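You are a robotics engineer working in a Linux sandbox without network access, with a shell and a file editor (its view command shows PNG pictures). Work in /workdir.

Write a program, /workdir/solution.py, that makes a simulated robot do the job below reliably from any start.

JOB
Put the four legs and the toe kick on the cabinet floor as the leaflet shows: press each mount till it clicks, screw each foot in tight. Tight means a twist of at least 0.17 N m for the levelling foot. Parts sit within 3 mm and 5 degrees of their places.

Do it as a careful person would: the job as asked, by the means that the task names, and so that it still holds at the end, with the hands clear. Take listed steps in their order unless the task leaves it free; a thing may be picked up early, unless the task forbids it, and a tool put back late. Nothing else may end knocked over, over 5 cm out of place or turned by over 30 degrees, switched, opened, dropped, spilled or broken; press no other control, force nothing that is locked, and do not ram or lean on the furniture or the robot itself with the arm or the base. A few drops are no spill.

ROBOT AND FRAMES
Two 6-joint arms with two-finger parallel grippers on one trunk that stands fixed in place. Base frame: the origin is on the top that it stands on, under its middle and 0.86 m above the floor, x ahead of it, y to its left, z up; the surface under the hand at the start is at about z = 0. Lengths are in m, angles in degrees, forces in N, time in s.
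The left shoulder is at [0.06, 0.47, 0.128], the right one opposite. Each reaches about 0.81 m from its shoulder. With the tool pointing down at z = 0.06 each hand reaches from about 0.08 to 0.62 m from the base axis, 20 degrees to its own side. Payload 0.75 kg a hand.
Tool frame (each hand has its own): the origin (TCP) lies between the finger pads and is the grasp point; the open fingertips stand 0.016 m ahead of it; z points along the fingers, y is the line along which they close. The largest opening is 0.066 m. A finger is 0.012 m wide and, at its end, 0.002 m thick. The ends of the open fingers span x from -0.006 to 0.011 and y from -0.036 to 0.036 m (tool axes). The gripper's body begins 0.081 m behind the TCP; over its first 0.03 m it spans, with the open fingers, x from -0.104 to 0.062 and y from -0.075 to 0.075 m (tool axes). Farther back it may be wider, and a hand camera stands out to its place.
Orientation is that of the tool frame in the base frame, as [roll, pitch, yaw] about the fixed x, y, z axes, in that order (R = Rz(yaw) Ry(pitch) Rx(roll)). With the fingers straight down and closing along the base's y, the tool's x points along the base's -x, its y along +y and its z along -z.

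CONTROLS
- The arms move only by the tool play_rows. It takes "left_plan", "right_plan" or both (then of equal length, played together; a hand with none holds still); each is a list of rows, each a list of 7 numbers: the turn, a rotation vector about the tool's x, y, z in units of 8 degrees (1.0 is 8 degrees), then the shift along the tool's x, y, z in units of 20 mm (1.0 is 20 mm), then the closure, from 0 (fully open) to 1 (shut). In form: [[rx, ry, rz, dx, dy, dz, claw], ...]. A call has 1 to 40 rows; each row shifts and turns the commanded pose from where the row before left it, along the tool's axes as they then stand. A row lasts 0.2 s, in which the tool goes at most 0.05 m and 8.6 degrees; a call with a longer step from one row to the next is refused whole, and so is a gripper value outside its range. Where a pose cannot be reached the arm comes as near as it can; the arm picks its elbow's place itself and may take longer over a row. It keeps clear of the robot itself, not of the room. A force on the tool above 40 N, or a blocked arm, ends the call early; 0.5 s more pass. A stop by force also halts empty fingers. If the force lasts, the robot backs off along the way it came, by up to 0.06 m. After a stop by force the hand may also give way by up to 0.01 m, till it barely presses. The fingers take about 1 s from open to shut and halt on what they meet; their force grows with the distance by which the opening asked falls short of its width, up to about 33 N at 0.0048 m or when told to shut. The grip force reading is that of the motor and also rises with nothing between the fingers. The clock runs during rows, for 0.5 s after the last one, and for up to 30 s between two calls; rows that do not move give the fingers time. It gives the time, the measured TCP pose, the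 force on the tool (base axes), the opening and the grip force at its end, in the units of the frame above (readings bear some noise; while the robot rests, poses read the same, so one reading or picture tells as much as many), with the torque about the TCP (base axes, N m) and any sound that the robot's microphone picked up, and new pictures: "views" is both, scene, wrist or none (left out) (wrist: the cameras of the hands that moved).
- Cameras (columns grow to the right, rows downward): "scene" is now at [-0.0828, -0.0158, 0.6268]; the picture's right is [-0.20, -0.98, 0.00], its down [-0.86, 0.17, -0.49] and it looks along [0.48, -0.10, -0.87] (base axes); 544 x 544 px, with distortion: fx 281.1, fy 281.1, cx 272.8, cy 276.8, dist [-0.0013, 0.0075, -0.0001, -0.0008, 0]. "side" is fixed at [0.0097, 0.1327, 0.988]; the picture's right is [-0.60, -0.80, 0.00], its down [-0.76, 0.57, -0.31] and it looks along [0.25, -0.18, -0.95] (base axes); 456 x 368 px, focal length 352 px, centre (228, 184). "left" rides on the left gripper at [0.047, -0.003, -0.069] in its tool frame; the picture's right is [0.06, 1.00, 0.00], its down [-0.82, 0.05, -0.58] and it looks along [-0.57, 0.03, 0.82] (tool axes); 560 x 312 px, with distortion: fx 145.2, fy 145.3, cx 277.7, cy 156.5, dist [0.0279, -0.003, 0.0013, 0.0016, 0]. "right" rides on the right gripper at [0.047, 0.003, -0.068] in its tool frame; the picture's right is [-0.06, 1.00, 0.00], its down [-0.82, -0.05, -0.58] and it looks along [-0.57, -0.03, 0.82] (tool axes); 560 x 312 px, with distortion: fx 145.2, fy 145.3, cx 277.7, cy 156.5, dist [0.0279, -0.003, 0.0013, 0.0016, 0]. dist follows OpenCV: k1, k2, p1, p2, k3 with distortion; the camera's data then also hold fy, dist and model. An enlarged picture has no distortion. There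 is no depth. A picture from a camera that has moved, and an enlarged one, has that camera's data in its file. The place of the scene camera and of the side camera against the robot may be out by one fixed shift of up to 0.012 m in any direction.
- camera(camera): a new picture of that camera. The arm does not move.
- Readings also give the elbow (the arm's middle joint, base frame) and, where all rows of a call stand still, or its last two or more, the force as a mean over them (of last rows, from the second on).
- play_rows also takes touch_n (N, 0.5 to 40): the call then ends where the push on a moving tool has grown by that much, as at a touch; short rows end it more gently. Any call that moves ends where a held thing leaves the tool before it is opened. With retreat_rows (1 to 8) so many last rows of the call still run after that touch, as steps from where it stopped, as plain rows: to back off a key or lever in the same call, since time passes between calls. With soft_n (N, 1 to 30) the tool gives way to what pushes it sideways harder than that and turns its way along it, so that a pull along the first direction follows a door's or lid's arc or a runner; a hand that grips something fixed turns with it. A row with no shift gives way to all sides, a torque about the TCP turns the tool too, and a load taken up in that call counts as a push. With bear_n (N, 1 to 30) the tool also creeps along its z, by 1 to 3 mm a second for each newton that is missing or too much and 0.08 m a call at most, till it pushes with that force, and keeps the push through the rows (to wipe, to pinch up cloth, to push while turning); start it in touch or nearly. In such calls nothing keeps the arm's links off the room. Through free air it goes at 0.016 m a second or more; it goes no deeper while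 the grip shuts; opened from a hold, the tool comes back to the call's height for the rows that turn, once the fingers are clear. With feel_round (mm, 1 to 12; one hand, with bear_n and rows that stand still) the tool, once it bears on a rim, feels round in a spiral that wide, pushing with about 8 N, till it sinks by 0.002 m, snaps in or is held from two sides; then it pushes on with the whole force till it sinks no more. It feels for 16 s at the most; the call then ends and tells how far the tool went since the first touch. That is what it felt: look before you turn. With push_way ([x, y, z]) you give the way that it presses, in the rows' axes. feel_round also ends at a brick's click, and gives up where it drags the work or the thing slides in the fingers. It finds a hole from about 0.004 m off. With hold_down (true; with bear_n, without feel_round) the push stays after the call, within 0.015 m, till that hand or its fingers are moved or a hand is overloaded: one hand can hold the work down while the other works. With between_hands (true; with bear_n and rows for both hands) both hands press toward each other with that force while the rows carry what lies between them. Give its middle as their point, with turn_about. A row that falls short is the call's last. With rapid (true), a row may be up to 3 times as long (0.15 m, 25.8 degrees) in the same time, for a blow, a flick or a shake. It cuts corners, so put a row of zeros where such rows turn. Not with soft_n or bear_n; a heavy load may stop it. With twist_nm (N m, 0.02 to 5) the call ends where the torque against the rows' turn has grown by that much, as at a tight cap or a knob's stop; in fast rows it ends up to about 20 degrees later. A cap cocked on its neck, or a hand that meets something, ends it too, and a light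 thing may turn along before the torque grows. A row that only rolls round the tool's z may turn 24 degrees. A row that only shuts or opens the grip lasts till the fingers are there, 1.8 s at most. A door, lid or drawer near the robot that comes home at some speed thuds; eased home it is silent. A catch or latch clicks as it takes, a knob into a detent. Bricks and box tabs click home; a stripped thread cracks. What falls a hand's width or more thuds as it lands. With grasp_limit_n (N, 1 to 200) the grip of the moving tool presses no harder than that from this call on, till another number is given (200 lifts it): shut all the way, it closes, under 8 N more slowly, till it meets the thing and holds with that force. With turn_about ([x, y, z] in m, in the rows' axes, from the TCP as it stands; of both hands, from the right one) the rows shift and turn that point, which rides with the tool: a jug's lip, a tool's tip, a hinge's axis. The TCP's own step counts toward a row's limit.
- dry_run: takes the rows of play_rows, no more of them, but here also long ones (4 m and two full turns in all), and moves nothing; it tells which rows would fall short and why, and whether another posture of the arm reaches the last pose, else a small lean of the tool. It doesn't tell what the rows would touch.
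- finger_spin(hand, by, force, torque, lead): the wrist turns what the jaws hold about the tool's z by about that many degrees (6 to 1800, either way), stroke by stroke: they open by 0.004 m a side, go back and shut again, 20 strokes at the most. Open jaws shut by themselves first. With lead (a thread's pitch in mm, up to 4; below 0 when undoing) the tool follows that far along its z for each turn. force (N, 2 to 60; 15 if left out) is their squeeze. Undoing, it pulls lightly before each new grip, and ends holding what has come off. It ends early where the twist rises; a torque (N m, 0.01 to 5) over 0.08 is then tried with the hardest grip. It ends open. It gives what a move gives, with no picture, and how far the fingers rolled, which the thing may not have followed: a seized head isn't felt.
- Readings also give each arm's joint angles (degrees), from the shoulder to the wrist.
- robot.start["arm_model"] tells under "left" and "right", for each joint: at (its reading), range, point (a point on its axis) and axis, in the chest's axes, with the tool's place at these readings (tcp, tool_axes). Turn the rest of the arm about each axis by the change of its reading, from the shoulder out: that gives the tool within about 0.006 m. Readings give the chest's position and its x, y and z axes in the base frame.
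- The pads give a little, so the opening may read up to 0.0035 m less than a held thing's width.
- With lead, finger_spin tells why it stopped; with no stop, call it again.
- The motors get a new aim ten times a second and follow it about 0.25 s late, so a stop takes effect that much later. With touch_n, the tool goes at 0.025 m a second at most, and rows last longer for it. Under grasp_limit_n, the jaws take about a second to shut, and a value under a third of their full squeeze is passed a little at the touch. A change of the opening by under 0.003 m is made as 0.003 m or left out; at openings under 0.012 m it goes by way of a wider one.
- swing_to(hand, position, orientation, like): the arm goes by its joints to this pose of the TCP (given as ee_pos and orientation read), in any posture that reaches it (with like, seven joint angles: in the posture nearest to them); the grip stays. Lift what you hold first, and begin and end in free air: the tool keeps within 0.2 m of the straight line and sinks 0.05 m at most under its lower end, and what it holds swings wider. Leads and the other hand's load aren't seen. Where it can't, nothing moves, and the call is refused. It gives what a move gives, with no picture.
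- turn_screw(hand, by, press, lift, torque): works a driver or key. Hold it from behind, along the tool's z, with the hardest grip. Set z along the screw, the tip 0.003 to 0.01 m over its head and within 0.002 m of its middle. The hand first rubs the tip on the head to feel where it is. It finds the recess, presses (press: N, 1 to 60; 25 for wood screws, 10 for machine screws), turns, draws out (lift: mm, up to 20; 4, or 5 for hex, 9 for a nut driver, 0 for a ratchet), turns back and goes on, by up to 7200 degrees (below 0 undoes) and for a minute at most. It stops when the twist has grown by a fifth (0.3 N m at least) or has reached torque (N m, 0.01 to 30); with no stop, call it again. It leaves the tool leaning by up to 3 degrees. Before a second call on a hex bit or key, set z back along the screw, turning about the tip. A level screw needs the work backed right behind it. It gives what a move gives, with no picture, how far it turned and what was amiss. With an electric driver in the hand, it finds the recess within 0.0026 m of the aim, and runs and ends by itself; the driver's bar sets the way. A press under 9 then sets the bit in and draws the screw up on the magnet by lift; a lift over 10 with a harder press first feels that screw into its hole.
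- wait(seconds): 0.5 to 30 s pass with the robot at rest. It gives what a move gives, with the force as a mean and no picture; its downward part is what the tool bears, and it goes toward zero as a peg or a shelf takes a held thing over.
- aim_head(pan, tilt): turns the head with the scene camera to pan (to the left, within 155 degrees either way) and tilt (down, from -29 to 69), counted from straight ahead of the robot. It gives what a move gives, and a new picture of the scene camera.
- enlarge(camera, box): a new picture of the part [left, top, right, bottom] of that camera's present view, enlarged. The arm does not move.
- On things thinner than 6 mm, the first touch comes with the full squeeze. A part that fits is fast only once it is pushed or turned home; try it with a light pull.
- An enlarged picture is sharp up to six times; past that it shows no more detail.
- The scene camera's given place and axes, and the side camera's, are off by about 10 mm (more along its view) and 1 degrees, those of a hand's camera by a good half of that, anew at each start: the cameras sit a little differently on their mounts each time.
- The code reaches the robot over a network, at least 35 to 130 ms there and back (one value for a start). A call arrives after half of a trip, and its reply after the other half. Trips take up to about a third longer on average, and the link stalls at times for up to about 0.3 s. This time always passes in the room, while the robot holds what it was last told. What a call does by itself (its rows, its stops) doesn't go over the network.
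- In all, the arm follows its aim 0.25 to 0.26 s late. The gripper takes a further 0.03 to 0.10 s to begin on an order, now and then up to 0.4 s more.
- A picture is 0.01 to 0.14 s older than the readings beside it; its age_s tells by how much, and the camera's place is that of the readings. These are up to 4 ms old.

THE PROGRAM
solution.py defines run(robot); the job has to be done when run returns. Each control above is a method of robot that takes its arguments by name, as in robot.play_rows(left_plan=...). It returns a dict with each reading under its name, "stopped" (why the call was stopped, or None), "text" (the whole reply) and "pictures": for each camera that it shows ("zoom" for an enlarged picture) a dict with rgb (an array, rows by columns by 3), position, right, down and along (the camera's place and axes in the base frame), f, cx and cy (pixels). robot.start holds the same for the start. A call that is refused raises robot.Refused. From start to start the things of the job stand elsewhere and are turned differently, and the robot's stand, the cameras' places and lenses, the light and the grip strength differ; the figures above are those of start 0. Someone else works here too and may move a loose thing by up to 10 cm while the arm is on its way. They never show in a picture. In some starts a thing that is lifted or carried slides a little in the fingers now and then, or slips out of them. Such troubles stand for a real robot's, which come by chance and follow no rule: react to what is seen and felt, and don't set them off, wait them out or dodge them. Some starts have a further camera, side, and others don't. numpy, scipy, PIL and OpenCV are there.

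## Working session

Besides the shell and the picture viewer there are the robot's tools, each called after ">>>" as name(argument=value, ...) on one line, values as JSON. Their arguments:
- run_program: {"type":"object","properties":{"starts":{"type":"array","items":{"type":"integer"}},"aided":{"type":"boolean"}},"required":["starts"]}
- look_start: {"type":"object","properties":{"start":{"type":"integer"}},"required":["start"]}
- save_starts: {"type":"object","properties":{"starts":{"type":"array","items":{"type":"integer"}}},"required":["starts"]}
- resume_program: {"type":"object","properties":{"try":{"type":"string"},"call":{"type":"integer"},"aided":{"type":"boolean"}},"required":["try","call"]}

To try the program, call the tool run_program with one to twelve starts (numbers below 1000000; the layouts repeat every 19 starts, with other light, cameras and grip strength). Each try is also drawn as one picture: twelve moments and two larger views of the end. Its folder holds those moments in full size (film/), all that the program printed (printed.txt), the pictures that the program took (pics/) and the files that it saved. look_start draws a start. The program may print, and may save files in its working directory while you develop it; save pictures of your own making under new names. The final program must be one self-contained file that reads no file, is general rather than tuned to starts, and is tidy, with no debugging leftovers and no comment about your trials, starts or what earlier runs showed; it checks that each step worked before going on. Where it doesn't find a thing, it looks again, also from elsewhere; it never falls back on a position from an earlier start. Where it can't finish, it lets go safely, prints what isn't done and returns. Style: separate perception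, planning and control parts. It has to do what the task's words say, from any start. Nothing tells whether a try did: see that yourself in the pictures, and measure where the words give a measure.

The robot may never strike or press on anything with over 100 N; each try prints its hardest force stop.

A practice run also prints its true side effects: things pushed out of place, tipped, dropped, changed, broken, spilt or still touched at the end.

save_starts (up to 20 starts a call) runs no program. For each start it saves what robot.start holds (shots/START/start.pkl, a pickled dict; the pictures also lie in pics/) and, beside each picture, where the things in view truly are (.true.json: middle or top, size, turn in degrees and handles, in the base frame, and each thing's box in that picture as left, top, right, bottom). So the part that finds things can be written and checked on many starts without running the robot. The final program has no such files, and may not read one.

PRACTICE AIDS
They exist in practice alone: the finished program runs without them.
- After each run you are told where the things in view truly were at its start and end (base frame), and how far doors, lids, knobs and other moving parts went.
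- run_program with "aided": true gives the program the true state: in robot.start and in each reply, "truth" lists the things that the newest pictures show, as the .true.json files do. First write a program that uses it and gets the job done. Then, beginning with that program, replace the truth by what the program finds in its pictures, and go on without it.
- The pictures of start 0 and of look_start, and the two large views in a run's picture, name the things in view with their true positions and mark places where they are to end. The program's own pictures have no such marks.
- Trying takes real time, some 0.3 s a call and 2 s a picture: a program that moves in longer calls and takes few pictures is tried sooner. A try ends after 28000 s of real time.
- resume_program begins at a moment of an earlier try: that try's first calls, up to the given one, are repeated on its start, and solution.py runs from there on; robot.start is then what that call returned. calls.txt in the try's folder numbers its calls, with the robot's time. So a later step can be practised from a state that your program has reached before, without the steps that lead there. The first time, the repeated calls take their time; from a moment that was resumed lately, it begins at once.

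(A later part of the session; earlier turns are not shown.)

```bash
cd /workdir && cat src/40* src/50*
```

```text
# ----------------------------------------------------------------------------
# Perception: pictures and fitting shapes to their edges
# ----------------------------------------------------------------------------

def camera_pose(data):
    u, _, v = np.linalg.svd(np.column_stack([data['right'], data['down'], data['along']]))
    return frame(u @ v, data['position'])


class Picture:
    """A picture without distortion and the pose that it was taken from."""

    def __init__(self, data, pose=None):
        self.rgb = np.asarray(data['rgb'])
        self.smooth = cv2.GaussianBlur(self.rgb.astype(np.float32), (0, 0), 0.9)
        self.size = np.array(self.rgb.shape[1::-1])
        self.focal = data['f']
        self.centre = np.array([data['cx'], data['cy']]) - 0.5
        self.pose = camera_pose(data) if pose is None else pose

    @property
    def eye(self):
        return self.pose[:3, 3]

    def local(self, points):
        return (points - self.eye) @ self.pose[:3, :3]

    def project(self, points):
        local = self.local(points)
        return self.centre + self.focal * local[..., :2] / np.maximum(local[..., 2:], 1e-3)

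    def holds(self, pixels, margin=3):
        return ((pixels > margin) & (pixels < self.size - 1 - margin)).all(-1)

    def rays(self, pixels):
        flat = (np.asarray(pixels, float) - self.centre) / self.focal
        return np.concatenate([flat, np.ones(flat.shape[:-1] + (1,))], -1) @ self.pose[:3, :3].T

    def on_level(self, pixels, z):
        rays = self.rays(pixels)
        return self.eye + rays * (z - self.eye[2]) / rays[..., 2:]

    def colours(self, pixels):
        grid = pixels.reshape(len(pixels), -1, 2).astype(np.float32)
        found = cv2.remap(self.smooth, grid, None, cv2.INTER_LINEAR, borderMode=cv2.BORDER_REPLICATE)
        return found.reshape(pixels.shape[:-1] + (3,))

    def edges_near(self, points, tangents, signs, reach):
        """Finds the edge next to each point, within reach pixels.

        A sign of 1 asks for an edge that is darker to the left of the tangent."""
        pixels = self.project(points)
        along = unit(self.project(points + 1e-4 * tangents) - pixels)
        across = np.c_[-along[:, 1], along[:, 0]]
        steps = np.arange(-reach - 2, reach + 3)
        grid = (pixels[:, None, None] + steps[None, :, None, None] * across[:, None, None]
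                + np.array([-1.5, 0, 1.5])[None, None, :, None] * along[:, None, None])
        profile = np.sqrt(self.colours(grid).mean(2) + 8)
        slope = (profile[:, 2:] - profile[:, :-2]) / 2
        strength = np.where(slope.sum(2) * signs[:, None] < 0, 0, norm(slope, axis=2))
        before, here, after = strength[:, :-2], strength[:, 1:-1], strength[:, 2:]
        offsets = steps[2:-2] + 0.5 * (before - after) / np.minimum(before - 2 * here + after, -1e-6)
        merit = np.where((here >= before) & (here > after),
                         np.sqrt(here) * np.exp(-0.5 * (offsets / (0.8 * reach + 0.5)) ** 2), 0)
        pick = np.arange(len(points)), merit.argmax(1)
        found = merit[pick] > 0
        return pixels + across * np.where(found, offsets[pick], 0)[:, None], across, here[pick] * found


def stitch(wide, tiles, focal):
    """Joins enlarged pictures into one, each brought to the brightness of the wide picture."""
    corners = np.array([(np.array([u, v]) - tile.centre) * focal / tile.focal
                        for tile in tiles for u, v in ((0, 0), tile.size - 1)])
    centre, size = -corners.min(0), np.ptp(corners, axis=0).astype(int)

    def resampled(picture, values, border):
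        scale = focal / picture.focal
        warp = np.c_[scale * np.eye(2), centre - scale * picture.centre]
        return cv2.warpAffine(values, warp, tuple(int(n) for n in size), borderMode=border)

    coarse = resampled(wide, wide.rgb.astype(np.float32), cv2.BORDER_REPLICATE)
    total, weights = coarse * 1e-4, np.full(coarse.shape[:2], 1e-4, np.float32)
    for tile in tiles:
        fine = resampled(tile, tile.rgb.astype(np.float32), cv2.BORDER_REPLICATE)
        ramps = [np.minimum(np.arange(n), np.arange(n)[::-1]).clip(0, 20) / 20 for n in tile.size[::-1]]
        weight = resampled(tile, np.outer(*ramps).astype(np.float32), cv2.BORDER_CONSTANT)
        fair = (weight > 0.5) & (fine.max(2) < 240) & (coarse.min(2) > 25) & (fine.min(2) > 25)
        gain = np.median(coarse[fair] / fine[fair], 0) if fair.sum() > 100 else 1
        total += fine * gain * weight[..., None]
        weights += weight
    rgb = (total / weights[..., None]).clip(0, 255).astype(np.uint8)
    return Picture({'rgb': rgb, 'f': focal, 'cx': centre[0] + 0.5, 'cy': centre[1] + 0.5}, wide.pose)


def fit_pose(shape, pose, pictures, reaches, spread, occluders=(), prior=None):
    """Moves a shape until its edges lie on those in the pictures.

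    The edges are sought within each of the reaches (m) in turn. Returns the pose,
    the share of its visible edges that were matched, and their number."""
    prior, share, count = pose if prior is None else prior, 0.0, 0
    for reach in reaches:
        matches, sought = [], 0
        for picture in pictures:
            points, tangents, signs = shape.edges(apply(inverse(pose), picture.eye))
            world = apply(pose, points)
            seen = picture.holds(picture.project(world)) & (picture.local(world)[:, 2] > 0.02)
            seen[seen] = ~hidden(world[seen], picture.eye, occluders)
            if seen.sum() < 3:
                continue
            scale = picture.focal / np.median(picture.local(world[seen])[:, 2])
            pixels, across, strength = picture.edges_near(
                world[seen], tangents[seen] @ pose[:3, :3].T, signs[seen], int(np.clip(reach * scale, 2, 60)))
            weight = np.clip((strength - 0.04) / 0.12, 0, 1)
            matches.append((picture, points[seen], pixels, across, weight, max(0.25 * reach * scale, 0.35)))
            sought += seen.sum()
        if not matches:
            return prior, 0.0, 0
        for _ in range(4):
            normal = np.diag(1 / spread ** 2)
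            pull = -normal @ difference(pose, prior)
            count = 0
            for picture, points, pixels, across, weight, sigma in matches:
                world = apply(pose, points)
                local = picture.local(world)
                miss = ((picture.project(world) - pixels) * across).sum(1) / sigma
                gradient = np.c_[across, -(across * local[:, :2]).sum(1) / local[:, 2]]
                gradient = gradient @ picture.pose[:3, :3].T * picture.focal / (local[:, 2:] * sigma)
                jacobian = np.c_[gradient, np.cross(world - pose[:3, 3], gradient)]
                trust = 0.25 * weight / (1 + (miss / 1.5) ** 2) ** 2
                normal = normal + jacobian.T @ (jacobian * trust[:, None])
                pull = pull - jacobian.T @ (trust * miss)
                count += ((abs(miss) < 2.5) & (weight > 0.3)).sum()
            pose = twisted(pose, np.linalg.solve(normal, pull))
        share = count / sought
    return pose, share, count


def locate(shape, guesses, pictures, spread, occluders, tries, reaches=(0.005, 0.003, 0.0015, 0.0008)):
    """The best of several fits that begin scattered round the guesses: its pose and its share of edges."""
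    occluders = [body for body in occluders if any(
        body.hides(apply(guesses[0], shape.points), picture.eye).any() for picture in pictures)]
    scatter = np.random.default_rng(0).normal(size=(tries, 6)) * spread
    scatter[0] = 0
    best = 0, guesses[0], 0.0
    for k, twist in enumerate(scatter):
        for guess in guesses:
            pose, share, count = fit_pose(shape, twisted(guess, twist), pictures, reaches, spread, occluders, guess)
            best = max(best, (share * count ** 0.5, pose, share), key=lambda fit: fit[0])
        if best[2] > 0.9 - 0.02 * k:
            break
    return best[1:]


# ----------------------------------------------------------------------------
# Perception: finding things in a view of the whole table
# ----------------------------------------------------------------------------

# Middle and spread of log brightness, log red/green and log blue/green, measured against white.
PALETTE = {WHITE: ((-0.08, 0.0, 0.0), (0.17, 0.04, 0.045)),
           BLUE: ((-0.9, -0.47, 0.58), (0.4, 0.15, 0.15)),
           MAT: ((-1.15, -0.11, -0.04), (0.22, 0.05, 0.04)),
           WOOD: ((-0.6, 0.15, -0.32), (0.4, 0.07, 0.1)),
           DARK: ((-2.05, -0.05, 0.05), (0.33, 0.12, 0.12)),
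           GREY: ((-0.9, -0.08, 0.075), (0.33, 0.05, 0.04)),
           PALE: ((-0.52, -0.03, 0.02), (0.2, 0.045, 0.05)),
           BLACK: ((-3.0, 0.0, 0.0), (0.5, 0.2, 0.2))}
WORK_AREA = np.array([[0.04, -0.5], [0.68, 0.5]])
DIRECTIONS = 8


def attitudes(shape, step):
    """Ways in which a shape may be turned, about step degrees apart; the first is upright."""
    if shape is KICK:
        return [rot_z(a) for a in rad(np.arange(0, 360, step / 4))]
    return [rot_z(a) @ rot_y(tilt) for tilt in rad(np.arange(0, 91 if shape is TUBE else 181, step))
            for a in np.linspace(0, 2 * np.pi, max(1, round(360 / step * np.sin(tilt))), endpoint=False)]


class Overview:
    """A picture of the table, halved in size and sorted into colours and edge directions."""

    def __init__(self, picture):
        self.picture = picture
        small = picture.smooth[::2, ::2]
        self.size = np.array(small.shape[1::-1])
        near = picture.project(lattice(np.arange(0.1, 0.5, 0.005), np.arange(-0.3, 0.3, 0.005), [PANEL_Z]))
        samples = picture.colours(near[picture.holds(near)][None])[0]
        white = np.median(samples[samples.min(1) >= np.percentile(samples.min(1), 85)], 0)
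        logs = np.log((small + 4) / (white + 4))
        traits = np.dstack([logs.mean(2), logs[..., 0] - logs[..., 1], logs[..., 2] - logs[..., 1]])
        odds = np.array([np.exp(-0.5 * (((traits - np.float32(middle)) / np.float32(spread)) ** 2).sum(2))
                         for middle, spread in PALETTE.values()])
        self.colours = odds / (odds.sum(0) + 0.003)
        self.colours[GREY] += self.colours[PALE]
        self.colours[PALE] = self.colours[GREY] + self.colours[WHITE]
        self.colours[DARK] += self.colours[BLACK]
        slopes = [cv2.Sobel(np.sqrt(small / white), cv2.CV_32F, *order) / 8 for order in ((1, 0), (0, 1))]
        strongest = (slopes[0] ** 2 + slopes[1] ** 2).argmax(2)[..., None]
        across, down = (np.take_along_axis(slope, strongest, 2)[..., 0] for slope in slopes)
        strength, angle = np.minimum(np.hypot(across, down) / 0.035, 1), np.arctan2(down, across)
        edges = [cv2.blur(cv2.dilate(strength * np.cos(angle - k * np.pi / DIRECTIONS) ** 8, np.ones((3, 3))), (3, 3))
                 for k in range(DIRECTIONS)]
        self.maps = np.array([cv2.dilate(layer, np.ones((2, 2))) for layer in self.colours] + edges, np.float32)

    def pixels(self, points):
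        return self.picture.project(points) / 2

    def look_up(self, layers, pixels):
        at = np.clip(np.rint(pixels).astype(int), 0, self.size - 1)
        return self.maps[layers, at[..., 1], at[..., 0]]

    def flat_thing(self, shape, z, yaws):
        """The level pose at which the shape's plan best matches the colours."""
        cell = 0.005
        xs, ys = (np.arange(low - 0.1, high + 0.1, cell) for low, high in WORK_AREA.T)
        pixels = self.pixels(lattice(xs, ys, [z])).reshape(len(xs), len(ys), 2)
        span = np.arange(-70, 71) * cell
        offsets = lattice(span, span, [0]).reshape(len(span), len(span), 3)
        best = (-np.inf, None)
        for yaw in yaws:
            local = offsets @ rot_z(yaw)
            score = sum(cv2.filter2D(self.look_up(colour, pixels), -1, weight, borderType=cv2.BORDER_CONSTANT)
                        for colour, weight in shape.plan(local[..., 0], local[..., 1]).items())
            i, j = np.unravel_index(score.argmax(), score.shape)
            if score[i, j] > best[0]:
                best = score[i, j], frame(rot_z(yaw), [xs[i], ys[j], z])
        return best[1]

    def places(self, shape, allowed):
        """The pixels at which the shape's colours and edges show, the best first."""
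        pixels = lattice(np.arange(0, self.size[0], 2), np.arange(0, self.size[1], 2), [0])[:, :2].astype(int)
        places = self.picture.on_level(2 * pixels, MAT_Z + 0.9 * shape.half)
        likely = cv2.blur(sum(self.colours[colour] for colour in shape.skin), (17, 17))[pixels[:, 1], pixels[:, 0]]
        keep = allowed(places) & (likely > (0.15 if shape is KICK else 0.35))
        pixels, places, scores = pixels[keep], places[keep], np.zeros(keep.sum())
        cells, turns = (places[:, :2] // 0.15) @ [1, 100], attitudes(shape, 22.5)
        for cell in np.unique(cells):
            here = cells == cell
            scores[here] = np.max([self.match(shape, frame(turn, places[here].mean(0)), pixels[here])
                                   for turn in turns], 0)
        found = []
        while len(found) < 40 and scores.max(initial=0) > 0.1:
            found.append(pixels[scores.argmax()])
            scores[norm(places - places[scores.argmax()], axis=1) < 0.022] = 0
        return found

    def guesses(self, shape, pixel):
        """A few different poses at which the shape matches round the pixel."""
        pixels = pixel + lattice(np.arange(-7, 8), np.arange(-7, 8), [0])[:, :2].astype(int)
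        places = self.picture.on_level(2 * pixels, MAT_Z + 0.9 * shape.half)
        turns = np.array(attitudes(shape, 15))
        scores = np.array([self.match(shape, frame(turn, places.mean(0)), pixels) for turn in turns])
        merit, axes = scores.max(1), turns[:, :, 0 if shape is KICK else 2]
        picks = {0}
        for _ in range(4):
            k = merit.argmax()
            picks.add(k)
            merit *= 1 - 0.04 * (axes @ axes[k] > 0.85)
            merit[k] = 0
        return [frame(turns[k], places[scores[k].argmax()]) for k in picks if scores[k].max() > 0.7 * scores.max()]

    def match(self, shape, pose, pixels):
        """How well the shape, looking as it does at this pose, matches at each of the pixels."""
        pose, edges, (spots, colours) = shape.sketch(pose, self.picture.eye)
        middle, stride = self.pixels(pose[:3, 3]), np.array([1, self.size[0]])

        def mean(layers, points, where):
            offsets = layers * self.size.prod() + np.rint(self.pixels(apply(pose, points)) - middle).astype(int) @ stride
            return self.maps.take((where @ stride)[:, None] + offsets, mode='clip').mean(1)

        score = np.min([mean(colour, spots[colours == colour], pixels)
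                        for colour in shape.skin if (colours == colour).sum() > 3], 0)
        fair = score > 0.35
        if fair.any():
            points, tangents = (values[::2] for values in edges[:2])
            along = self.pixels(apply(pose, points + 1e-4 * tangents)) - self.pixels(apply(pose, points))
            directions = np.rint(np.arctan2(along[:, 0], -along[:, 1]) * DIRECTIONS / np.pi).astype(int) % DIRECTIONS
            score[fair] *= mean(len(PALETTE) + directions, points, pixels[fair]) * (len(points) / 80) ** 0.15
        return score * fair

    def colour_share(self, body, occluders):
        """The share of the body's skin that shows the right colour, and the share that is in sight."""
        spots, colours = body.shape.spots(apply(inverse(body.pose), self.picture.eye))
        spots = apply(body.pose, spots)
        seen = ~hidden(spots, self.picture.eye, occluders)
        right = self.look_up(colours, self.pixels(spots))
        shares = [right[seen & (colours == colour)] for colour in body.shape.skin]
        return min([share.mean() for share in shares if len(share) > 3], default=0), seen.mean()

    def stands_out(self, body):
        """Near 1 if the body's main colour ends at its outline, less if it goes on all round."""
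        pixels = self.pixels(body.points)
        ways = circle(1, 0, 24)[0][:, :2]
        halo = pixels[(pixels @ ways.T).argmax(0)] + 4 * ways
        return min(1, 1.4 - self.look_up(next(iter(body.shape.skin)), halo).mean())


def resting(shape, pose, eye, grounds):
    """The pose, moved along the line of sight to the nearest place where the shape rests on a ground."""
    ray, points = pose[:3, 3] - eye, apply(pose, shape.points)

    def depth(ground, ways):
        return ground.shape.pieces[0].distance(apply(inverse(ground.pose), points + ways[..., None] * ray))

    landings = []
    for ground in grounds:
        ways = (ground.place[2] - points[:, 2]) / ray[2]
        landings += sorted(ways[depth(ground, ways) < 0.0005])[:1]
    return shifted(pose, ray * min(landings, key=lambda way: abs(way) + sum(
        depth(ground, np.array(way)).min() < -0.005 for ground in grounds)))


def plausibility(body):
    """Most things stand upright, and a tube that neither stands nor lies needs something to lean on."""
    tilt = tilt_of(body.pose)
    if body.shape is TUBE:
        return 1.0 if abs(tilt - 90) > 83 else 0.85 if abs(tilt - 90) < 8 else 0.7
    return 1.0 if tilt < (4 if body.shape is KICK else 13) else 0.85


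def overlap(body, other):
    """Whether two bodies take up the same room."""
    return (norm(body.place - other.place) < 0.024 or (other.distance(body.points) < -0.001).mean() > 0.12
            or (body.distance(other.points) < -0.001).mean() > 0.12)


class Search:
    """Finds the loose things on and round the board in an overview.

    The clearest are taken first; what they explain or hide is left out of the further search."""

    def __init__(self, overview, table):
        self.overview, self.picture, self.table = overview, overview.picture, table
        self.known, self.found, self.rated = table.assembly[1:], [], []

    def allowed(self, places):
        beyond = abs(apply(inverse(self.table.board.pose), places)[:, :2]) - BOARD.HALF
        return (beyond.max(1) < 0.13) & (np.hypot(places[:, 0] - 0.04, abs(places[:, 1]) - 0.47) > 0.125)

    def missing(self, shape):
        counted = *self.known, *self.found, *self.table.held.values()
        return max(0, FITTINGS[shape].count - sum(body.shape is shape for body in counted))

    def judged(self, shape, pose, reaches=(0.003, 0.003, 0.002, 0.0015)):
        others, spread = self.known + self.found, np.r_[0.02, 0.02, 0.006, 0.3, 0.3, 0.3]
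        pose, share, count = fit_pose(shape, pose, [self.picture], reaches, spread, others)
        body = Body(shape, resting(shape, pose, self.picture.eye, self.table.grounds))
        colour, in_sight = self.overview.colour_share(body, others)
        body.quality = (share * colour * (count / 120) ** 0.2 * min(2 * in_sight, 1)
                        * self.overview.stands_out(body) * plausibility(body))
        return body

    def accept(self, bar):
        while True:
            self.rated = [body for body in self.rated if self.missing(body.shape) and body.quality > 0.2
                          and not any(overlap(body, other) for other in self.known + self.found)]
            best = max(self.rated, key=lambda body: body.quality, default=None)
            if best is None or best.quality < bar:
                return
            self.found.append(best)
            self.rated = [self.judged(body.shape, body.pose, (0.003, 0.0015))
                          if best.hides(body.points, self.picture.eye).any() else body
                          for body in self.rated if not overlap(body, best)]

    def out_of_sight(self, body):
        points = body.points
        seen = ~hidden(points, self.picture.eye, self.known + self.found)
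        return (seen & self.picture.holds(self.picture.project(points))).mean() < 0.6

    def run(self, expected):
        """Returns the things found. Expected ones that are out of sight are taken to be still there."""
        self.rated = [self.judged(body.shape, body.pose) for body in expected]
        self.accept(0.38)
        self.found += [body for body in expected if self.missing(body.shape) and self.out_of_sight(body)
                       and not any(overlap(body, other) for other in self.found)]
        queues = {shape: self.overview.places(shape, self.allowed) for shape in FITTINGS if self.missing(shape)}
        for batch, bar in ((1, 0.58), (5, 0.48), (14, 0.3)):
            taken = [self.overview.pixels(body.place) for body in self.known + self.found]
            for shape, queue in queues.items():
                queue = [pixel for pixel in queue if all(norm(pixel - other) > 8 for other in taken)]
                count = self.missing(shape) and self.missing(shape) + batch
                self.rated += [self.judged(shape, resting(shape, pose, self.picture.eye, self.table.grounds))
                               for pixel in queue[:count] for pose in self.overview.guesses(shape, pixel)]
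                queues[shape] = queue[count:]
            self.accept(bar)
        return self.found
```

```bash
cd /workdir && cat src/55* src/70*
```

```text
# ----------------------------------------------------------------------------
# Perception: keeping track of the table
# ----------------------------------------------------------------------------

class Trouble(Exception):
    """A step did not work out."""


Seat = namedtuple('Seat', 'shape hole')


class Table:
    """What is known about the things on the table and in the hands."""

    def __init__(self):
        self.panel = self.board = None
        self.loose = []
        self.held = {}
        self.placed = {}
        self.home = set()

    @property
    def grounds(self):
        return [self.panel, self.board, Body(ROOM, np.eye(4))]

    @property
    def assembly(self):
        return [self.panel] + [self.part(seat) for seat in self.placed]

    @property
    def everything(self):
        return self.assembly + self.loose + self.grounds[1:] + [Body(NEIGHBOURS, self.board.pose)]

    def part(self, seat):
        return Body(seat.shape, self.panel.pose @ self.placed[seat])

    def seats(self, shape):
        return [Seat(shape, hole) for hole in range(FITTINGS[shape].count)]

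    def supports(self, seat):
        """The seats of the parts that take a part."""
        if seat.shape is KICK:
            return [Seat(TUBE, 0), Seat(TUBE, 1)]
        return [] if seat.shape is MOUNT else [Seat(MOUNT if seat.shape is TUBE else TUBE, seat.hole)]

    def mouths(self, seat):
        """The middles of the rims at which a part enters."""
        tops = [apply(self.part(below).pose, below.shape.half * UP) for below in self.supports(seat)]
        return np.array(tops or [apply(self.panel.pose, PANEL.HOLES[seat.hole])])

    def target(self, seat):
        """The pose of a part when it is home."""
        mouths = apply(inverse(self.panel.pose), self.mouths(seat))
        along = mouths[0] - mouths[-1]
        return self.panel.pose @ frame(rot_z(np.arctan2(along[1], along[0])),
                                       [*mouths.mean(0)[:2], FITTINGS[seat.shape].seat])

    def standing_out(self, seat):
        """How far a placed part is above its home."""
        return self.placed[seat][2, 3] - FITTINGS[seat.shape].seat


class Eyes:
    """Takes pictures and brings the table up to date from them."""

    def __init__(self, robot, table):
        self.robot, self.table = robot, table
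        self.head_error = None

    def enlarged(self, camera, box, pose):
        return Picture(self.robot.enlarge(camera=camera, box=[int(x) for x in box])['pictures']['zoom'], pose)

    def mosaic(self, camera, wide):
        """A sharp picture of as much of the work area as the camera sees."""
        area = lattice(np.linspace(0.03, 0.66, 22), np.linspace(-0.5, 0.5, 35), [0, 0.1])
        pixels = wide.project(area[wide.local(area)[:, 2] > 0.5 * norm(area - wide.eye, axis=1)])
        side = wide.size[0] // 4
        low, high = np.maximum(pixels.min(0), 6), np.minimum(pixels.max(0), wide.size - 6)
        us, vs = (np.linspace(a, b - side, int(np.ceil((b - a) / (side - 3)))) for a, b in zip(low, high))
        tiles = [self.enlarged(camera, [u, v, u + side, v + side], wide.pose) for u in us for v in vs]
        return stitch(wide, tiles, 1430 * wide.eye[2])

    def survey(self):
        """Finds the panel, the board and the loose things with the head camera."""
        wide = Picture(self.robot.aim_head(pan=0, tilt=58)['pictures']['scene'])
        picture = self.mosaic('scene', wide)
        if self.head_error is not None:
            picture.pose = wide.pose @ self.head_error
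        overview = Overview(picture)
        seen = self.panel_in(overview)
        self.table.panel = Body(PANEL, levelled(seen, PANEL_Z))
        if self.head_error is None:
            picture.pose = self.table.panel.pose @ inverse(seen) @ wide.pose
            self.head_error = inverse(wide.pose) @ picture.pose
        if self.table.board is None:
            guess = overview.flat_thing(BOARD, MAT_Z, rad(np.arange(-30, 31, 2)))
            self.table.board = Body(BOARD, fit_pose(BOARD, guess, [picture], (0.012, 0.006, 0.003, 0.002),
                                                    np.r_[0.02, 0.02, 0.0003, 0.001, 0.001, 0.05], [self.table.panel])[0])
        self.table.loose = Search(overview, self.table).run(self.table.loose)

    def panel_in(self, overview):
        """The panel's pose in an overview: where it was last, or else wherever its colours show."""
        table = self.table
        spread = np.r_[[0.03] * 3, [0.04] * 3] if self.head_error is None else np.r_[0.03, 0.03, 3e-4, 1e-3, 1e-3, 0.1]
        for anew in (False, True) if table.panel else (True,):
            guess = (overview.flat_thing(PANEL, PANEL_Z, rad(np.arange(0, 360, 3))) if anew
                     else levelled(table.panel.pose, PANEL_Z))
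            parts = [Body(seat.shape, guess @ pose) for seat, pose in table.placed.items()]
            pose, share, _ = fit_pose(PANEL, guess, [overview.picture], (0.02, 0.012, 0.006, 0.003, 0.0015, 0.001),
                                      spread, parts)
            if share > (0.45 if anew else 0.7):
                return pose
        raise Trouble('the cabinet floor is not in sight')

    def survey_from(self, arm):
        """Searches for the missing things with a hand camera."""
        wide = Picture(self.robot.camera(camera=arm.side)['pictures'][arm.side], arm.eye)
        search = Search(Overview(self.mosaic(arm.side, wide)), self.table)
        search.known += self.table.loose
        self.table.loose += search.run([])

    def whole(self, arm):
        return self.enlarged(arm.side, [0, 0, *arm.lens.size], arm.eye)

    def close_up(self, arm, place, radius):
        """A hand camera's picture of a ball of space."""
        lens = arm.lens
        local = apply(inverse(arm.eye), place)
        half = np.clip(lens.focal * radius * norm(local) / local[2] ** 2, 30, lens.size[1] / 2)
        middle = np.clip(lens.centre + lens.focal * local[:2] / local[2], half, lens.size - half)
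        return self.enlarged(arm.side, np.r_[middle - half, middle + half], arm.eye)

    def in_the_way(self, arm, but=None):
        """All that may hide something from a hand camera."""
        bodies = self.table.assembly[1:] + self.table.loose + [Body(fingers(arm.gap), arm.pose)]
        if arm.side in self.table.held:
            bodies.append(self.table.held[arm.side].moved(arm.pose))
        return [body for body in bodies if but is None or body.shape is not but.shape
                or norm(body.place - but.place) > 0.001]

    def camera_pose(self, arm, error):
        """The true pose of a hand camera, found from the panel, or None; error is a guess at its mount's."""
        width, height = arm.lens.size
        pictures = [self.whole(arm), self.enlarged(arm.side, [0.23 * width, 0, 0.77 * width, 0.535 * height], arm.eye)]
        scatter = np.random.default_rng(0).normal(size=(8, 3)) * 0.04
        for turn in np.r_[[np.zeros(3)], scatter]:
            for picture in pictures:
                picture.pose = arm.eye @ error @ frame(rot(turn))
            pose, share, count = fit_pose(PANEL, self.table.panel.pose, pictures,
                                          (0.02, 0.012, 0.006, 0.003, 0.001, 0.0005), np.r_[[0.05] * 3, [0.1] * 3])
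            if share > 0.5 and count > 150:
                return self.table.panel.pose @ inverse(pose) @ pictures[0].pose
        return None

    def look_at_loose(self, arm, body):
        """Measures a loose thing from close by."""
        pictures = [self.whole(arm) if body.shape is KICK else self.close_up(arm, body.place, body.shape.radius + 0.02)]
        others = self.in_the_way(arm, body) + [self.table.board]
        spread = np.r_[[0.006] * 3, [0.02 if body.shape is KICK else 0.15] * 3]
        pose, share = locate(body.shape, [body.pose], pictures, spread, others, 25)
        if share < 0.62 and body.shape is not KICK:
            guesses = [pose] + [resting(body.shape, frame(turn, body.place), arm.eye[:3, 3], self.table.grounds)
                                for turn in attitudes(body.shape, 30)]
            pose, share = locate(body.shape, guesses, pictures, 1.5 * spread, others, 3)
        if share < 0.5:
            raise Trouble(f'the {body.shape.name} is not where it was')
        body.pose = pose

    def look_in_hand(self, arm):
        """Measures how the hand holds its part."""
        held = self.table.held[arm.side]
        body = held.moved(arm.pose)
        pictures = [self.whole(arm) if held.shape is KICK else self.close_up(arm, body.place, held.shape.radius + 0.006)]
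        spread = np.r_[[0.003] * 3, [0.02 if held.shape is KICK else 0.06] * 3]
        others = self.in_the_way(arm, body)
        pose, share = locate(held.shape, [body.pose], pictures, spread, others, 20, (0.003, 0.0015, 0.0008, 0.0005))
        if share < 0.6:
            pose, share = locate(held.shape, [pose, body.pose], pictures, 3 * spread, others, 20)
        if share < 0.4:
            raise Trouble(f'the {held.shape.name} cannot be made out in the hand')
        held.pose = inverse(arm.pose) @ pose

    def look_at_panel(self, arm, places=()):
        """Measures the panel as this hand sees it now, most exactly round the given places."""
        pictures = [self.whole(arm)] + [self.close_up(arm, place, 0.035) for place in places]
        pose, share = locate(PANEL, [levelled(self.table.panel.pose, PANEL_Z)], pictures,
                             np.r_[0.005, 0.005, 0.002, 0.006, 0.006, 0.02], self.in_the_way(arm), 12,
                             (0.008, 0.004, 0.002, 0.001, 0.0006))
        if share < 0.45:
            raise Trouble('the cabinet floor is not where it was')
        self.table.panel.pose = pose

    def look_at_placed(self, arm, seat):
        """Measures a part on the panel; tells whether it was found there."""
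        body = self.table.part(seat)
        pictures = [self.whole(arm) if seat.shape is KICK else self.close_up(arm, body.place, body.shape.radius + 0.008)]
        spread = np.r_[0.002, 0.002, 0.005, [0.01 if seat.shape is KICK else 0.04] * 3]
        pose, share = locate(seat.shape, [body.pose], pictures, spread, self.in_the_way(arm, body), 20,
                             (0.003, 0.0015, 0.0008, 0.0005))
        if share > 0.45:
            self.table.placed[seat] = inverse(self.table.panel.pose) @ pose
        return share > 0.45


# ----------------------------------------------------------------------------
# Control: moving an arm
# ----------------------------------------------------------------------------

DEAD_BAND = rad([0.20, 0.62, 0.55, 0.25, 0.12, 0.32])
STIFFNESS = np.array([43.0, 265.0, 227.0, 10.0, 37.0, 10.4])


class Arm:
    """Moves one arm along joint paths and makes up for the friction in its joints."""

    def __init__(self, robot, side):
        self.robot, self.side = robot, side
        self.model = Kinematics(side)
        self.claw = 0.0
        self.heard = ''
        self.take(robot.start)
        self.forget_aim()
        self.lens = Picture(robot.start['pictures'][side])
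        self.model.camera = inverse(self.read_pose) @ self.lens.pose

    def take(self, reply):
        self.reply = reply
        self.heard += str(reply.get('heard', ''))
        turn = Rotation.from_euler('xyz', self.reading('orientation'), degrees=True)
        self.read_pose = frame(turn.as_matrix(), self.reading('ee_pos'))
        sign = SIDES[self.side]
        coarse = rad(self.reading('joint angles'))[[0, 1, 3, 4, 5, 6]] * [sign, 1, 1, sign, 1, sign]
        fine = self.model.read_joints(self.read_pose, coarse[3])
        self.joints = fine if fine is not None and abs(fine - coarse).max() < rad(0.6) else coarse
        return reply

    def reading(self, name):
        return self.reply[f'{self.side}_{name}']

    @property
    def pose(self):
        return self.model.pose(self.joints)

    @property
    def eye(self):
        return self.pose @ self.model.camera

    @property
    def gap(self):
        return self.reading('finger_gap')

    def play(self, rows, **options):
        return self.take(self.robot.play_rows(**{f'{self.side}_plan': rows}, **options))

    def rows(self, aims):
        """Rows that lead the command through the given joint aims."""
        rows, last = [], self.model.read_pose(self.aim)
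        for aim in aims:
            pose = self.model.read_pose(aim)
            turn, shift = rotvec(last[:3, :3].T @ pose[:3, :3]), pose[:3, 3] - last[:3, 3]
            count = int(max(1, np.ceil(norm(shift) / 0.048), np.ceil(deg(norm(turn)) / 8.4)))
            for k in range(count):
                local = (last[:3, :3] @ rot(turn * k / count)).T @ shift
                rows.append([float(x) for x in (*deg(turn) / 8 / count, *local / 0.02 / count, self.claw)])
            last = pose
        return rows

    def command(self, aims, **options):
        """Plays joint aims; tells whether they were played to the end."""
        rows = self.rows(aims)
        for first in range(0, len(rows), 40):
            reply = self.play(rows[first:first + 40], **options)
            if reply['stopped'] or any('out of reach' in key for key in reply):
                self.forget_aim()
                return False
        self.aim = aims[-1].copy()
        return True

    def forget_aim(self):
        self.aim, self.heading = self.joints.copy(), np.zeros(6)

    def follow(self, path, **options):
        """Follows a joint path, each joint's aim leading by its dead band."""
        aims, turned_at = [], self.joints.copy()
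        lead = self.aim - self.joints - DEAD_BAND * self.heading
        for joints in path:
            travel = joints - turned_at
            moved = (abs(travel) > rad(0.12)) | (travel * self.heading > 0)
            self.heading = np.where(moved, np.sign(travel), self.heading)
            turned_at = np.where(moved, joints, turned_at)
            aims.append(joints + lead + DEAD_BAND * self.heading)
        return self.command(aims + aims[-1:], **options)

    def sweep(self, goal, bump=0.0):
        """Goes to a posture by an arc of the joints."""
        way = norm(self.model.read_pose(goal)[:3, 3] - self.read_pose[:3, 3]) + 0.7 * bump
        count = int(np.ceil(1.5 * max(way / 0.033, deg(abs(goal - self.joints).max()) / 8, 0.5)))
        arrived = self.follow(arc(self.joints, goal, bump, count + (way > 0.01)))
        if arrived and way > 0.05:
            self.aim = self.joints + DEAD_BAND * self.heading
        return arrived

    def line(self, goal, speed=0.01, **options):
        """Goes straight to a pose, speed metres a row."""
        start = self.pose
        twist = difference(goal, start)
        count = int(np.ceil(max(norm(twist[:3]) / speed, deg(norm(twist[3:])) / 5, 1)))
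        path = [self.model.joints(twisted(start, twist * (k + 1) / count)) for k in range(count)]
        if any(joints is None for joints in path):
            return False
        return self.follow(path, **options)

    def settle(self, goal, tolerance=0.0006, tries=6):
        """Nudges the joints until the tool is at the pose; returns the miss."""
        for _ in range(tries):
            miss = difference(goal, self.pose)
            if norm(miss[:3]) < tolerance and deg(norm(miss[3:])) < 1.0:
                break
            wanted = goal if deg(norm(miss[3:])) > 0.8 else None
            error = self.model.joints(goal) - self.joints if wanted is not None else self.shift_error(miss[:3])
            heading = np.where(abs(error) > rad(0.03), np.sign(error), 0)
            slack = abs(heading - self.heading) * heading * DEAD_BAND * 0.6
            self.heading = np.where(heading != 0, heading, self.heading)
            aim = self.aim + slack + error * abs(heading)
            if not self.command([aim, aim]):
                break
        return norm(goal[:3, 3] - self.pose[:3, 3])

    def approach(self, goal, way, steps, tolerance):
        """Comes to a pose from the offset way in steps, each correcting the one before; tells whether it got there."""
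        for share in np.linspace(1, 0, steps + 1)[1:]:
            pose = shifted(goal, share * way)
            if not self.line(pose) or norm(pose[:3, 3] - self.pose[:3, 3]) > 0.009:
                return False
        return self.settle(goal, tolerance) < 0.003

    def jacobian(self):
        here = self.pose
        return np.column_stack([difference(self.model.pose(self.joints + 1e-4 * step), here) / 1e-4
                                for step in np.eye(6)])

    def shift_error(self, shift):
        """The turns of the three big joints that shift the tool."""
        jacobian = self.jacobian()[:3, :3]
        return np.r_[np.linalg.solve(jacobian.T @ jacobian + 1e-4 * np.eye(3), jacobian.T @ shift), 0, 0, 0]

    def give(self, force):
        """How far each joint's aim has to lie beyond its place for the tool to exert the force."""
        return self.jacobian()[:3].T @ force / STIFFNESS

    def push(self, force):
        aims = [self.aim + self.give(force) * share for share in (0.25, 0.5, 0.75, 1, 1)]
        return self.command(aims)

    def press(self, goal, most, done=lambda: False):
        """Goes straight down toward a pose and pushes harder, up to a force, for as long as it is held up."""
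        rate = np.linalg.lstsq(self.jacobian(), -np.r_[UP, 0, 0, 0], rcond=0.01)[0]
        heading = np.where(abs(rate) > 0.4, np.sign(rate), self.heading)
        lead = self.aim - self.joints + DEAD_BAND * (heading - self.heading)
        self.heading, force = heading, 0.0
        while force <= most and not done():
            height = self.pose[2, 3] - goal[2, 3]
            joints = self.model.joints(raised(goal, height - 0.003))
            if joints is None or height < -0.007 or norm(self.pose[:2, 3] - goal[:2, 3]) > 0.008:
                break
            if not self.command([joints + lead + self.give(-force * UP)] * 2):
                break
            if height - (self.pose[2, 3] - goal[2, 3]) < 0.0012:
                force += 4

    def relax(self):
        """Takes the load off the tool."""
        self.command([(self.aim + self.joints) / 2, self.joints])
        self.heading = np.zeros(6)

    def roll(self, angle, step=23.0, **options):
        """Turns the wrist by an angle in degrees; tells whether it got to the end."""
        count = int(np.ceil(abs(angle) / step + 1e-6))
        rows = [[0, 0, float(angle / count / 8), 0, 0, 0, self.claw]] * count + [[0, 0, 0, 0, 0, 0, self.claw]]
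        if self.play(rows, **options)['stopped']:
            self.forget_aim()
            return False
        self.aim[5] += rad(angle)
        self.heading[5] = np.sign(angle)
        return True

    def set_opening(self, opening):
        """Sets the opening that the fingers take during the next move."""
        self.claw = float(np.clip(1 - opening / FULL_GAP, 0, 1))

    def grip(self, opening):
        self.set_opening(opening)
        if self.play([[0, 0, 0, 0, 0, 0, self.claw]])['stopped']:
            self.forget_aim()

    def holds(self, shape):
        return self.claw == 1 and -0.0055 < self.gap - FITTINGS[shape].width < 0.003
```

```bash
cd /workdir && cat src/60*
```

```text
# ----------------------------------------------------------------------------
# Planning
# ----------------------------------------------------------------------------

Move = namedtuple('Move', 'cost side pose opening aim', defaults=(np.inf, None, None, None, None))
SPINS = [frame(rot_z(a)) for a in rad(np.arange(0, 360, 15))]
FLIP = frame(rot_y(np.pi))
PAD = 0.011
# Height at which the pads touch a part, how that changes as the tool leans, and the most it may lean.
HOLDS = {MOUNT: (0.007, 0.009, 90), TUBE: (0.021, 0, 90), KICK: (0.026, 0, 50), FOOT: (0.011, -0.001, 140)}
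REGRASP_COST = 3.5
HOLE_REACH = 0.545


def cheapest(moves):
    return min(moves, key=lambda move: move.cost, default=Move())


def grasp(shape, lean):
    """The tool's pose on a part; it leans about the line along which the fingers close."""
    low, rise, _ = HOLDS[shape]
    across = (KICK.FACE + KICK.BACK) / 2 if shape is KICK else 0
    return backed(frame(rot_y(np.pi + rad(lean)), [0, across, low + rise * abs(np.sin(rad(lean)))]), PAD)


def grasps(shape):
    """All grasps of a part, each with its cost, the straightest first."""
    for lean in sorted(range(-HOLDS[shape][2], HOLDS[shape][2] + 1, 10), key=abs):
        for roll in (SPINS[0], SPINS[12]) if shape is KICK else SPINS[:1]:
            yield min(abs(lean) / 40, 1.5), grasp(shape, lean) @ roll


def spins(shape):
    return SPINS[:1] if shape is KICK else SPINS


def clearance(points, obstacles, enough=0.03):
    """The least distance from each set of points (last but one axis) to the obstacles."""
    flat = points.reshape(-1, 3)
    room = np.full(len(flat), enough)
    for body in obstacles:
        near = ((flat - body.place) ** 2).sum(1) < (body.shape.radius + enough) ** 2
        if near.any():
            room[near] = np.minimum(room[near], body.distance(flat[near]))
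    return room.reshape(points.shape[:-1]).min(-1)


def carried(poses, points):
    """The points as they lie with each of the poses."""
    poses = np.asarray(poses)
    return points @ np.swapaxes(poses[..., :3, :3], -1, -2) + poses[..., None, :3, 3]


def arc(start, goal, bump, count):
    """A joint path that eases in and out, while the shoulder lifts the arm by the bump on the way."""
    share = np.arange(1, count + 1) / count
    path = start + np.outer(share ** 2 * (3 - 2 * share), goal - start)
    path[:, 1] -= bump * np.sin(np.pi * share)
    return path


def pointing_down(place, yaw=0.0):
    return frame(rot_z(yaw) @ rot_y(np.pi), place)


class Planner:
    """Chooses arms, grasps, paths and places from what is known about the table."""

    def __init__(self, table, arms):
        self.table, self.arms = table, arms

    def strain(self, side, pose):
        """How awkward a pose is for an arm; infinite if it cannot take it."""
        joints = self.arms[side].model.joints(pose)
        if joints is None:
            return np.inf
        _, _, elbow, twist, bend, roll = abs(deg(joints))
        if elbow < 25 or twist > 80 or deg(joints[4]) < 14 or bend > 120 or roll > 166:
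            return np.inf
        return (max(0, 55 - elbow) / 40 + max(0, 30 - bend) / 20 + max(0, roll - 130) / 80 + (twist / 70) ** 2
                + 0.08 * abs(joints - self.arms[side].joints).sum())

    def reach(self, side, place):
        model = self.arms[side].model
        return norm((place - model.shoulder - model.shift)[..., :2], axis=-1)

    def best_pose(self, side, poses, width, rise, obstacles, steepest=62):
        """The best of the tool poses at which to grip or let go of a thing of that width.

        The hand has to get there along its fingers, and straight down from the height rise."""
        poses = np.array([pose for pose in poses if tilt_of(pose) > 180 - steepest])
        costs = np.array([self.strain(side, pose) + 0.8 * ((180 - tilt_of(pose)) / 45) ** 2 for pose in poses])
        if not np.isfinite(costs).any():
            return Move()
        poses, costs = poses[np.isfinite(costs)], costs[np.isfinite(costs)]
        ways = [[pose, backed(pose, 0.015), backed(pose, 0.035), raised(pose, rise / 2), raised(pose, rise)]
                for pose in poses]
        costs += [0.5 * max(self.strain(side, way[2]), self.strain(side, way[4])) for way in ways]
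        moves = []
        for spare, extra in ((0.022, 0), (0.011, 0.8)):
            opening = min(width + spare, FULL_GAP)
            room = clearance(carried(ways, hand_points(opening)), obstacles).min(1)
            totals = costs + extra + np.where(room < 0.002, np.inf, 3 * (1 - np.minimum(room / 0.016, 1)) ** 2)
            moves.append(Move(totals.min(), side, poses[totals.argmin()], opening))
            if room[totals.argmin()] > 0.008:
                break
        return cheapest(moves)

    def seat_for(self, side, held, seats):
        """The best way to put a held part into one of the seats."""
        fitting, obstacles, back = FITTINGS[held.shape], self.table.everything, inverse(held.pose)
        return cheapest(self.best_pose(side, [self.table.target(seat) @ spin @ back for spin in spins(held.shape)],
                                       fitting.width, fitting.travel + 0.014, obstacles, 54)._replace(aim=seat)
                        for seat in seats)

    def stands(self, shape, seats, but=None):
        """Free places to set a part down, from where it can go to one of the seats, or else that are out of the way.

        Each is a cost and the poses in which the part may rest there."""
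        table, stands = self.table, []
        things = [body for body in table.assembly[1:] + table.loose if body is not but] + self.panel_track()
        helpers = [side for side in SIDES
                   if any(self.reach(side, table.mouths(seat).mean(0)) < HOLE_REACH + 0.03 for seat in seats)]
        for ground in table.grounds[0 if seats else 1:2]:
            steps = (np.linspace(-half, half, int(half / 0.0175) * 2 + 1) for half in ground.shape.HALF - 0.04)
            for place in apply(ground.pose, lattice(*steps, [0])):
                reach = min((self.reach(side, place) for side in helpers), default=0)
                for tilt in FITTINGS[shape].rests if reach < 0.54 else ():
                    count = 12 if tilt or shape is KICK else 1
                    poses = [frame(rot_z(yaw_of(ground.pose) + 2 * np.pi * k / count) @ rot_y(rad(tilt)), place)
                             for k in range(count)]
                    poses = np.array([raised(pose, place[2] - apply(pose, shape.points)[:, 2].min()) for pose in poses])
                    points = carried(poses, shape.points[::5])
                    room = clearance(points, things, 0.05)
                    points[..., 2] = np.maximum(points[..., 2], place[2] + 0.008)
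                    free = (room > 0.012) & (clearance(points, table.everything[-3:] + [table.panel]) > 0.0075)
                    if free.any():
                        cost = tilt / 40 + max(0, reach - 0.44) * 10 + (0.05 - room[free].min()) * 30
                        stands.append((cost, poses[free]))
        return sorted(stands, key=lambda stand: stand[0])

    def stand_for(self, side, held, stands):
        """The best way to set a held part down."""
        best, back, tried = Move(), inverse(held.pose), 0
        for cost, rests in stands:
            poses = [rest @ spin @ back for rest in rests for spin in spins(held.shape)[::1 if len(rests) == 1 else 6]]
            if cost > best.cost - 0.5 or tried == 10:
                break
            if self.reach(side, rests[0][:3, 3]) < 0.56 and max(map(tilt_of, poses)) > 125:
                move = self.best_pose(side, poses, FITTINGS[held.shape].width, 0.05, self.table.everything, 55)
                best, tried = cheapest([best, move._replace(cost=move.cost + cost)]), tried + 1
        return best

    def pick(self, bodies, seats):
        """The best grasp of one of the bodies: to fit it at once, or else to set it down and take it anew."""
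        shape, best = bodies[0].shape, Move()
        ends = (SPINS[0], FLIP) if shape is TUBE else SPINS[:1]
        for extra in (0, REGRASP_COST) if seats else (REGRASP_COST,):
            stands = self.stands(shape, seats, bodies[0] if len(bodies) == 1 else None) if 0 < extra < best.cost - 2 else []
            for cost, hold in grasps(shape) if stands or not extra else ():
                held = Body(shape, inverse(hold))
                for side in SIDES if cost + extra < best.cost - 0.3 else ():
                    move = cheapest(self.best_pose(
                        side, [body.pose @ end @ spin @ hold for end in ends for spin in spins(shape)],
                        FITTINGS[shape].width, 0.035, [other for other in self.table.everything if other is not body]
                    )._replace(aim=(body, held)) for body in bodies if self.reach(side, body.place) < 0.8)
                    if move.cost + cost + extra < best.cost:
                        then = self.stand_for(side, held, stands) if extra else self.seat_for(side, held, seats)
                        best = cheapest([best, move._replace(cost=move.cost + cost + extra + then.cost)])
        return best

    def put(self, side, seats):
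        """The best way to get rid of the part in a hand: aim is its seat, or None where it is set down."""
        held = self.table.held[side]
        move = self.seat_for(side, held, seats)
        if move.cost > REGRASP_COST + 1:
            aside = self.stand_for(side, held, self.stands(held.shape, seats))
            move = cheapest([move, aside._replace(cost=aside.cost + REGRASP_COST)])
        return move

    def from_above(self, seat, hold, width):
        """The best way to bring the upright tool to a placed part; hold is its pose in the part's frame."""
        body = self.table.part(seat)
        place = apply(body.pose, hold[:3, 3])
        yaws = yaw_of(body.pose) + rad([0, 180] if seat.shape is KICK else np.arange(0, 360, 15))
        others = [other for other in self.table.everything if norm(other.place - body.place) > 0.001]
        return cheapest(self.best_pose(side, [pointing_down(place, yaw) for yaw in yaws], width, 0.02, others)
                        for side in SIDES)

    def stroke(self, seat):
        """The arm to screw a foot in, the wrist's angle at which to begin a stroke, and the stroke's length."""
        body = self.table.part(seat)
        place = body.place + grasp(FOOT, 0)[:3, 3]
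        others = [other for other in self.table.everything if norm(other.place - body.place) > 0.001]
        rolls, options = np.arange(-165, 166, 15), []
        for side, arm in self.arms.items():
            joints = self.upright(side, raised(frame(None, place), 0.015)[:3, 3], 0)
            if joints is not None:
                poses = [shifted(arm.model.pose(np.r_[joints[:5], rad(roll)]), -0.018 * UP) for roll in rolls]
                free = np.r_[0, clearance(carried(poses, hand_points(FULL_GAP)), others) > 0.004, 0]
                for first, end in np.flatnonzero(np.diff(free)).reshape(-1, 2):
                    options.append((end - first - 20 * self.reach(side, place), side, rolls[first], rolls[end - 1]))
        if not options:
            raise Trouble('no arm can turn the foot')
        _, side, first, last = max(options)
        return side, rad(first), last - first

    def upright(self, side, place, roll):
        """The joints that point the tool down at a place with the wrist at the given roll, or None."""
        model = self.arms[side].model
        joints = model.joints(pointing_down(place, np.arctan2(*(place - model.shoulder)[1::-1])))
        return None if joints is None else np.r_[joints[:5], roll]

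    def hover(self, side, pose, opening):
        """Where to look from before going on to a pose."""
        for way in (0.08, 0.06, 0.045):
            room = clearance(apply(backed(pose, way), hand_points(opening)), self.table.everything)
            if room > 0.01 and np.isfinite(self.strain(side, backed(pose, way))):
                return backed(pose, way)
        return backed(pose, 0.035)

    def lookout(self, side, pose, seat):
        """A pose near the given one from which the hand camera sees past the held part to the seat's mouth."""
        arm, held = self.arms[side], self.table.held[side]
        mouth = min(self.table.mouths(seat), key=lambda mouth: apply(inverse(pose), mouth)[0])
        rim = mouth + circle(0.01 if seat.shape is MOUNT else 0.017, 0.001, 12)[0]
        points = np.r_[hand_points(arm.gap), held.points[::4]]
        level = [unit(way - way[2] * UP) for way in pose[:3, :2].T]
        best = -np.inf, raised(pose, FITTINGS[seat.shape].travel + 0.014)
        for back, aside, up in lattice([0, 0.02, 0.035, 0.05, 0.065], [0, -0.04, 0.04], [0.018, 0.035, 0.06]):
            place = shifted(pose, -back * level[0] + aside * level[1] + (FITTINGS[seat.shape].travel + up) * UP)
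            eye = place @ arm.model.camera
            local = apply(inverse(eye), rim)
            seen = ((abs(local[:, :2]) < local[:, 2:] * [1.5, 0.98]).all(1)
                    & ~hidden(rim, eye[:3, 3], [held.moved(place), Body(fingers(arm.gap), place)]
                              + self.table.assembly[1:] + self.table.loose))
            merit = seen.mean() - 3 * norm([back, aside, up])
            if merit > best[0] and np.isfinite(self.strain(side, place)) and clearance(
                    apply(place, points), self.table.everything) > 0.012:
                best = merit, place
        return best[1]

    def bump(self, side, goal):
        """The least lift of the shoulder that keeps the hand and its load clear on the way to a posture."""
        arm = self.arms[side]
        if self.table.panel is None:
            return 0.0
        points = hand_points(max(arm.gap, FULL_GAP * (1 - arm.claw)))
        if side in self.table.held:
            points = np.r_[points, self.table.held[side].points[::4]]
        share = np.arange(21) / 20
        way = norm(arm.model.pose(goal)[:3, 3] - arm.pose[:3, 3])
        shortfalls = {}
        for bump in (0, 0.04, 0.1, 0.18, 0.28, 0.4):
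            poses = [arm.model.pose(joints) for joints in (arm.joints, *arc(arm.joints, goal, bump, 20))]
            room = clearance(carried(poses, points), self.table.everything)
            wanted = np.minimum(room[0] - 0.002 + 0.15 * way * share, room[-1] - 0.002 + 0.15 * way * (1 - share))
            shortfalls[bump] = (np.minimum(wanted, 0.025) - room).max()
            if shortfalls[bump] <= 0:
                break
        return min(shortfalls, key=shortfalls.get)

    def parked(self, side):
        return self.arms[side].model.read_joints(pointing_down([0.24, -0.42 * SIDES[side], 0.28], rad(16) * SIDES[side]))

    def panel_views(self, side):
        """Postures, as different as can be, from which a hand camera sees the panel."""
        model, middle, sign = self.arms[side].model, self.table.panel.place, SIDES[side]
        outward = unit((middle - model.shoulder) * [1, 1, 0])
        for spin, pitch, roll, z in ((0, 0, 0, 0.21), (80, 0, 0, 0.17), (70, 22, -18, 0.17), (0, 32, 0, 0.16),
                                     (-70, 22, 18, 0.17), (-85, 0, 0, 0.17), (-20, -18, 0, 0.19)):
            turn = (rot_z(np.arctan2(outward[1], outward[0])) @ rot_y(-rad(pitch)) @ rot([rad(roll), 0, 0])
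                    @ rot_y(np.pi) @ rot_z(rad(spin * sign)))
            look = turn @ [-0.2, 0, 1]
            place = middle + look / look[2] * (z + 0.069 - PANEL_Z) - turn @ model.camera[:3, 3]
            place = np.array([np.clip(place[0], 0.15, 0.4), place[1], z])
            for nearer in np.arange(0, 0.4, 0.01):
                pose = frame(turn, place - nearer * outward)
                joints = model.joints(pose)
                if joints is not None and joints[2] > rad(35) and clearance(
                        apply(pose, hand_points(FULL_GAP)), self.table.everything) > 0.022:
                    yield joints
                    break

    def table_views(self, side):
        """Poses from which a hand camera sees its side of the board."""
        for x, y, yaw in ((0.36, 0.16, 180), (0.2, 0.2, 90), (0.3, 0.25, 0)):
            pose = pointing_down([x, -y * SIDES[side], 0.27], rad(yaw + 45) * SIDES[side])
            if np.isfinite(self.strain(side, pose)):
                yield pose

    def workable(self, holes, spare=0.0):
        """Which holes lie over the board, so that they bear a push, and within an arm's reach."""
        inside = BOARD.HALF - abs(apply(inverse(self.table.board.pose), holes)[..., :2])
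        reach = np.min([self.reach(side, holes) for side in SIDES], 0)
        return (inside.min(-1) > 0.003 + spare) & (reach < HOLE_REACH - spare)

    def panel_shift(self):
        """The least shift of the panel that makes all holes workable, or None if none is needed or will do."""
        table = self.table
        holes = apply(table.panel.pose, PANEL.HOLES)
        if self.workable(holes).all():
            return None
        rim = apply(table.panel.pose, np.concatenate([side[0][::2] for side in outline(*PANEL.HALF, -0.008, 40)]))
        fixed = [table.board] + [body for body in table.loose if body.shape is KICK]
        shifts = lattice(*[np.arange(-0.2, 0.2, 0.005)] * 2, [0])
        for spare in (0.018, 0.008):
            fair = shifts[self.workable(holes + shifts[:, None], spare).all(1)]
            for shift in sorted(fair, key=norm)[:400]:
                if clearance(rim + shift, fixed) > 0.009:
                    return shift
        return None

    def panel_track(self):
        """The room that the panel needs to be shifted."""
        shift = self.panel_shift()
        if shift is None:
            return []
        room = Shape('track', [Block.box([*-PANEL.HALF - 0.012, -0.02], [*PANEL.HALF + 0.012, 0.2])])
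        return [Body(room, shifted(self.table.panel.pose, shift * share)) for share in (0.4, 0.8, 1.1)]
```

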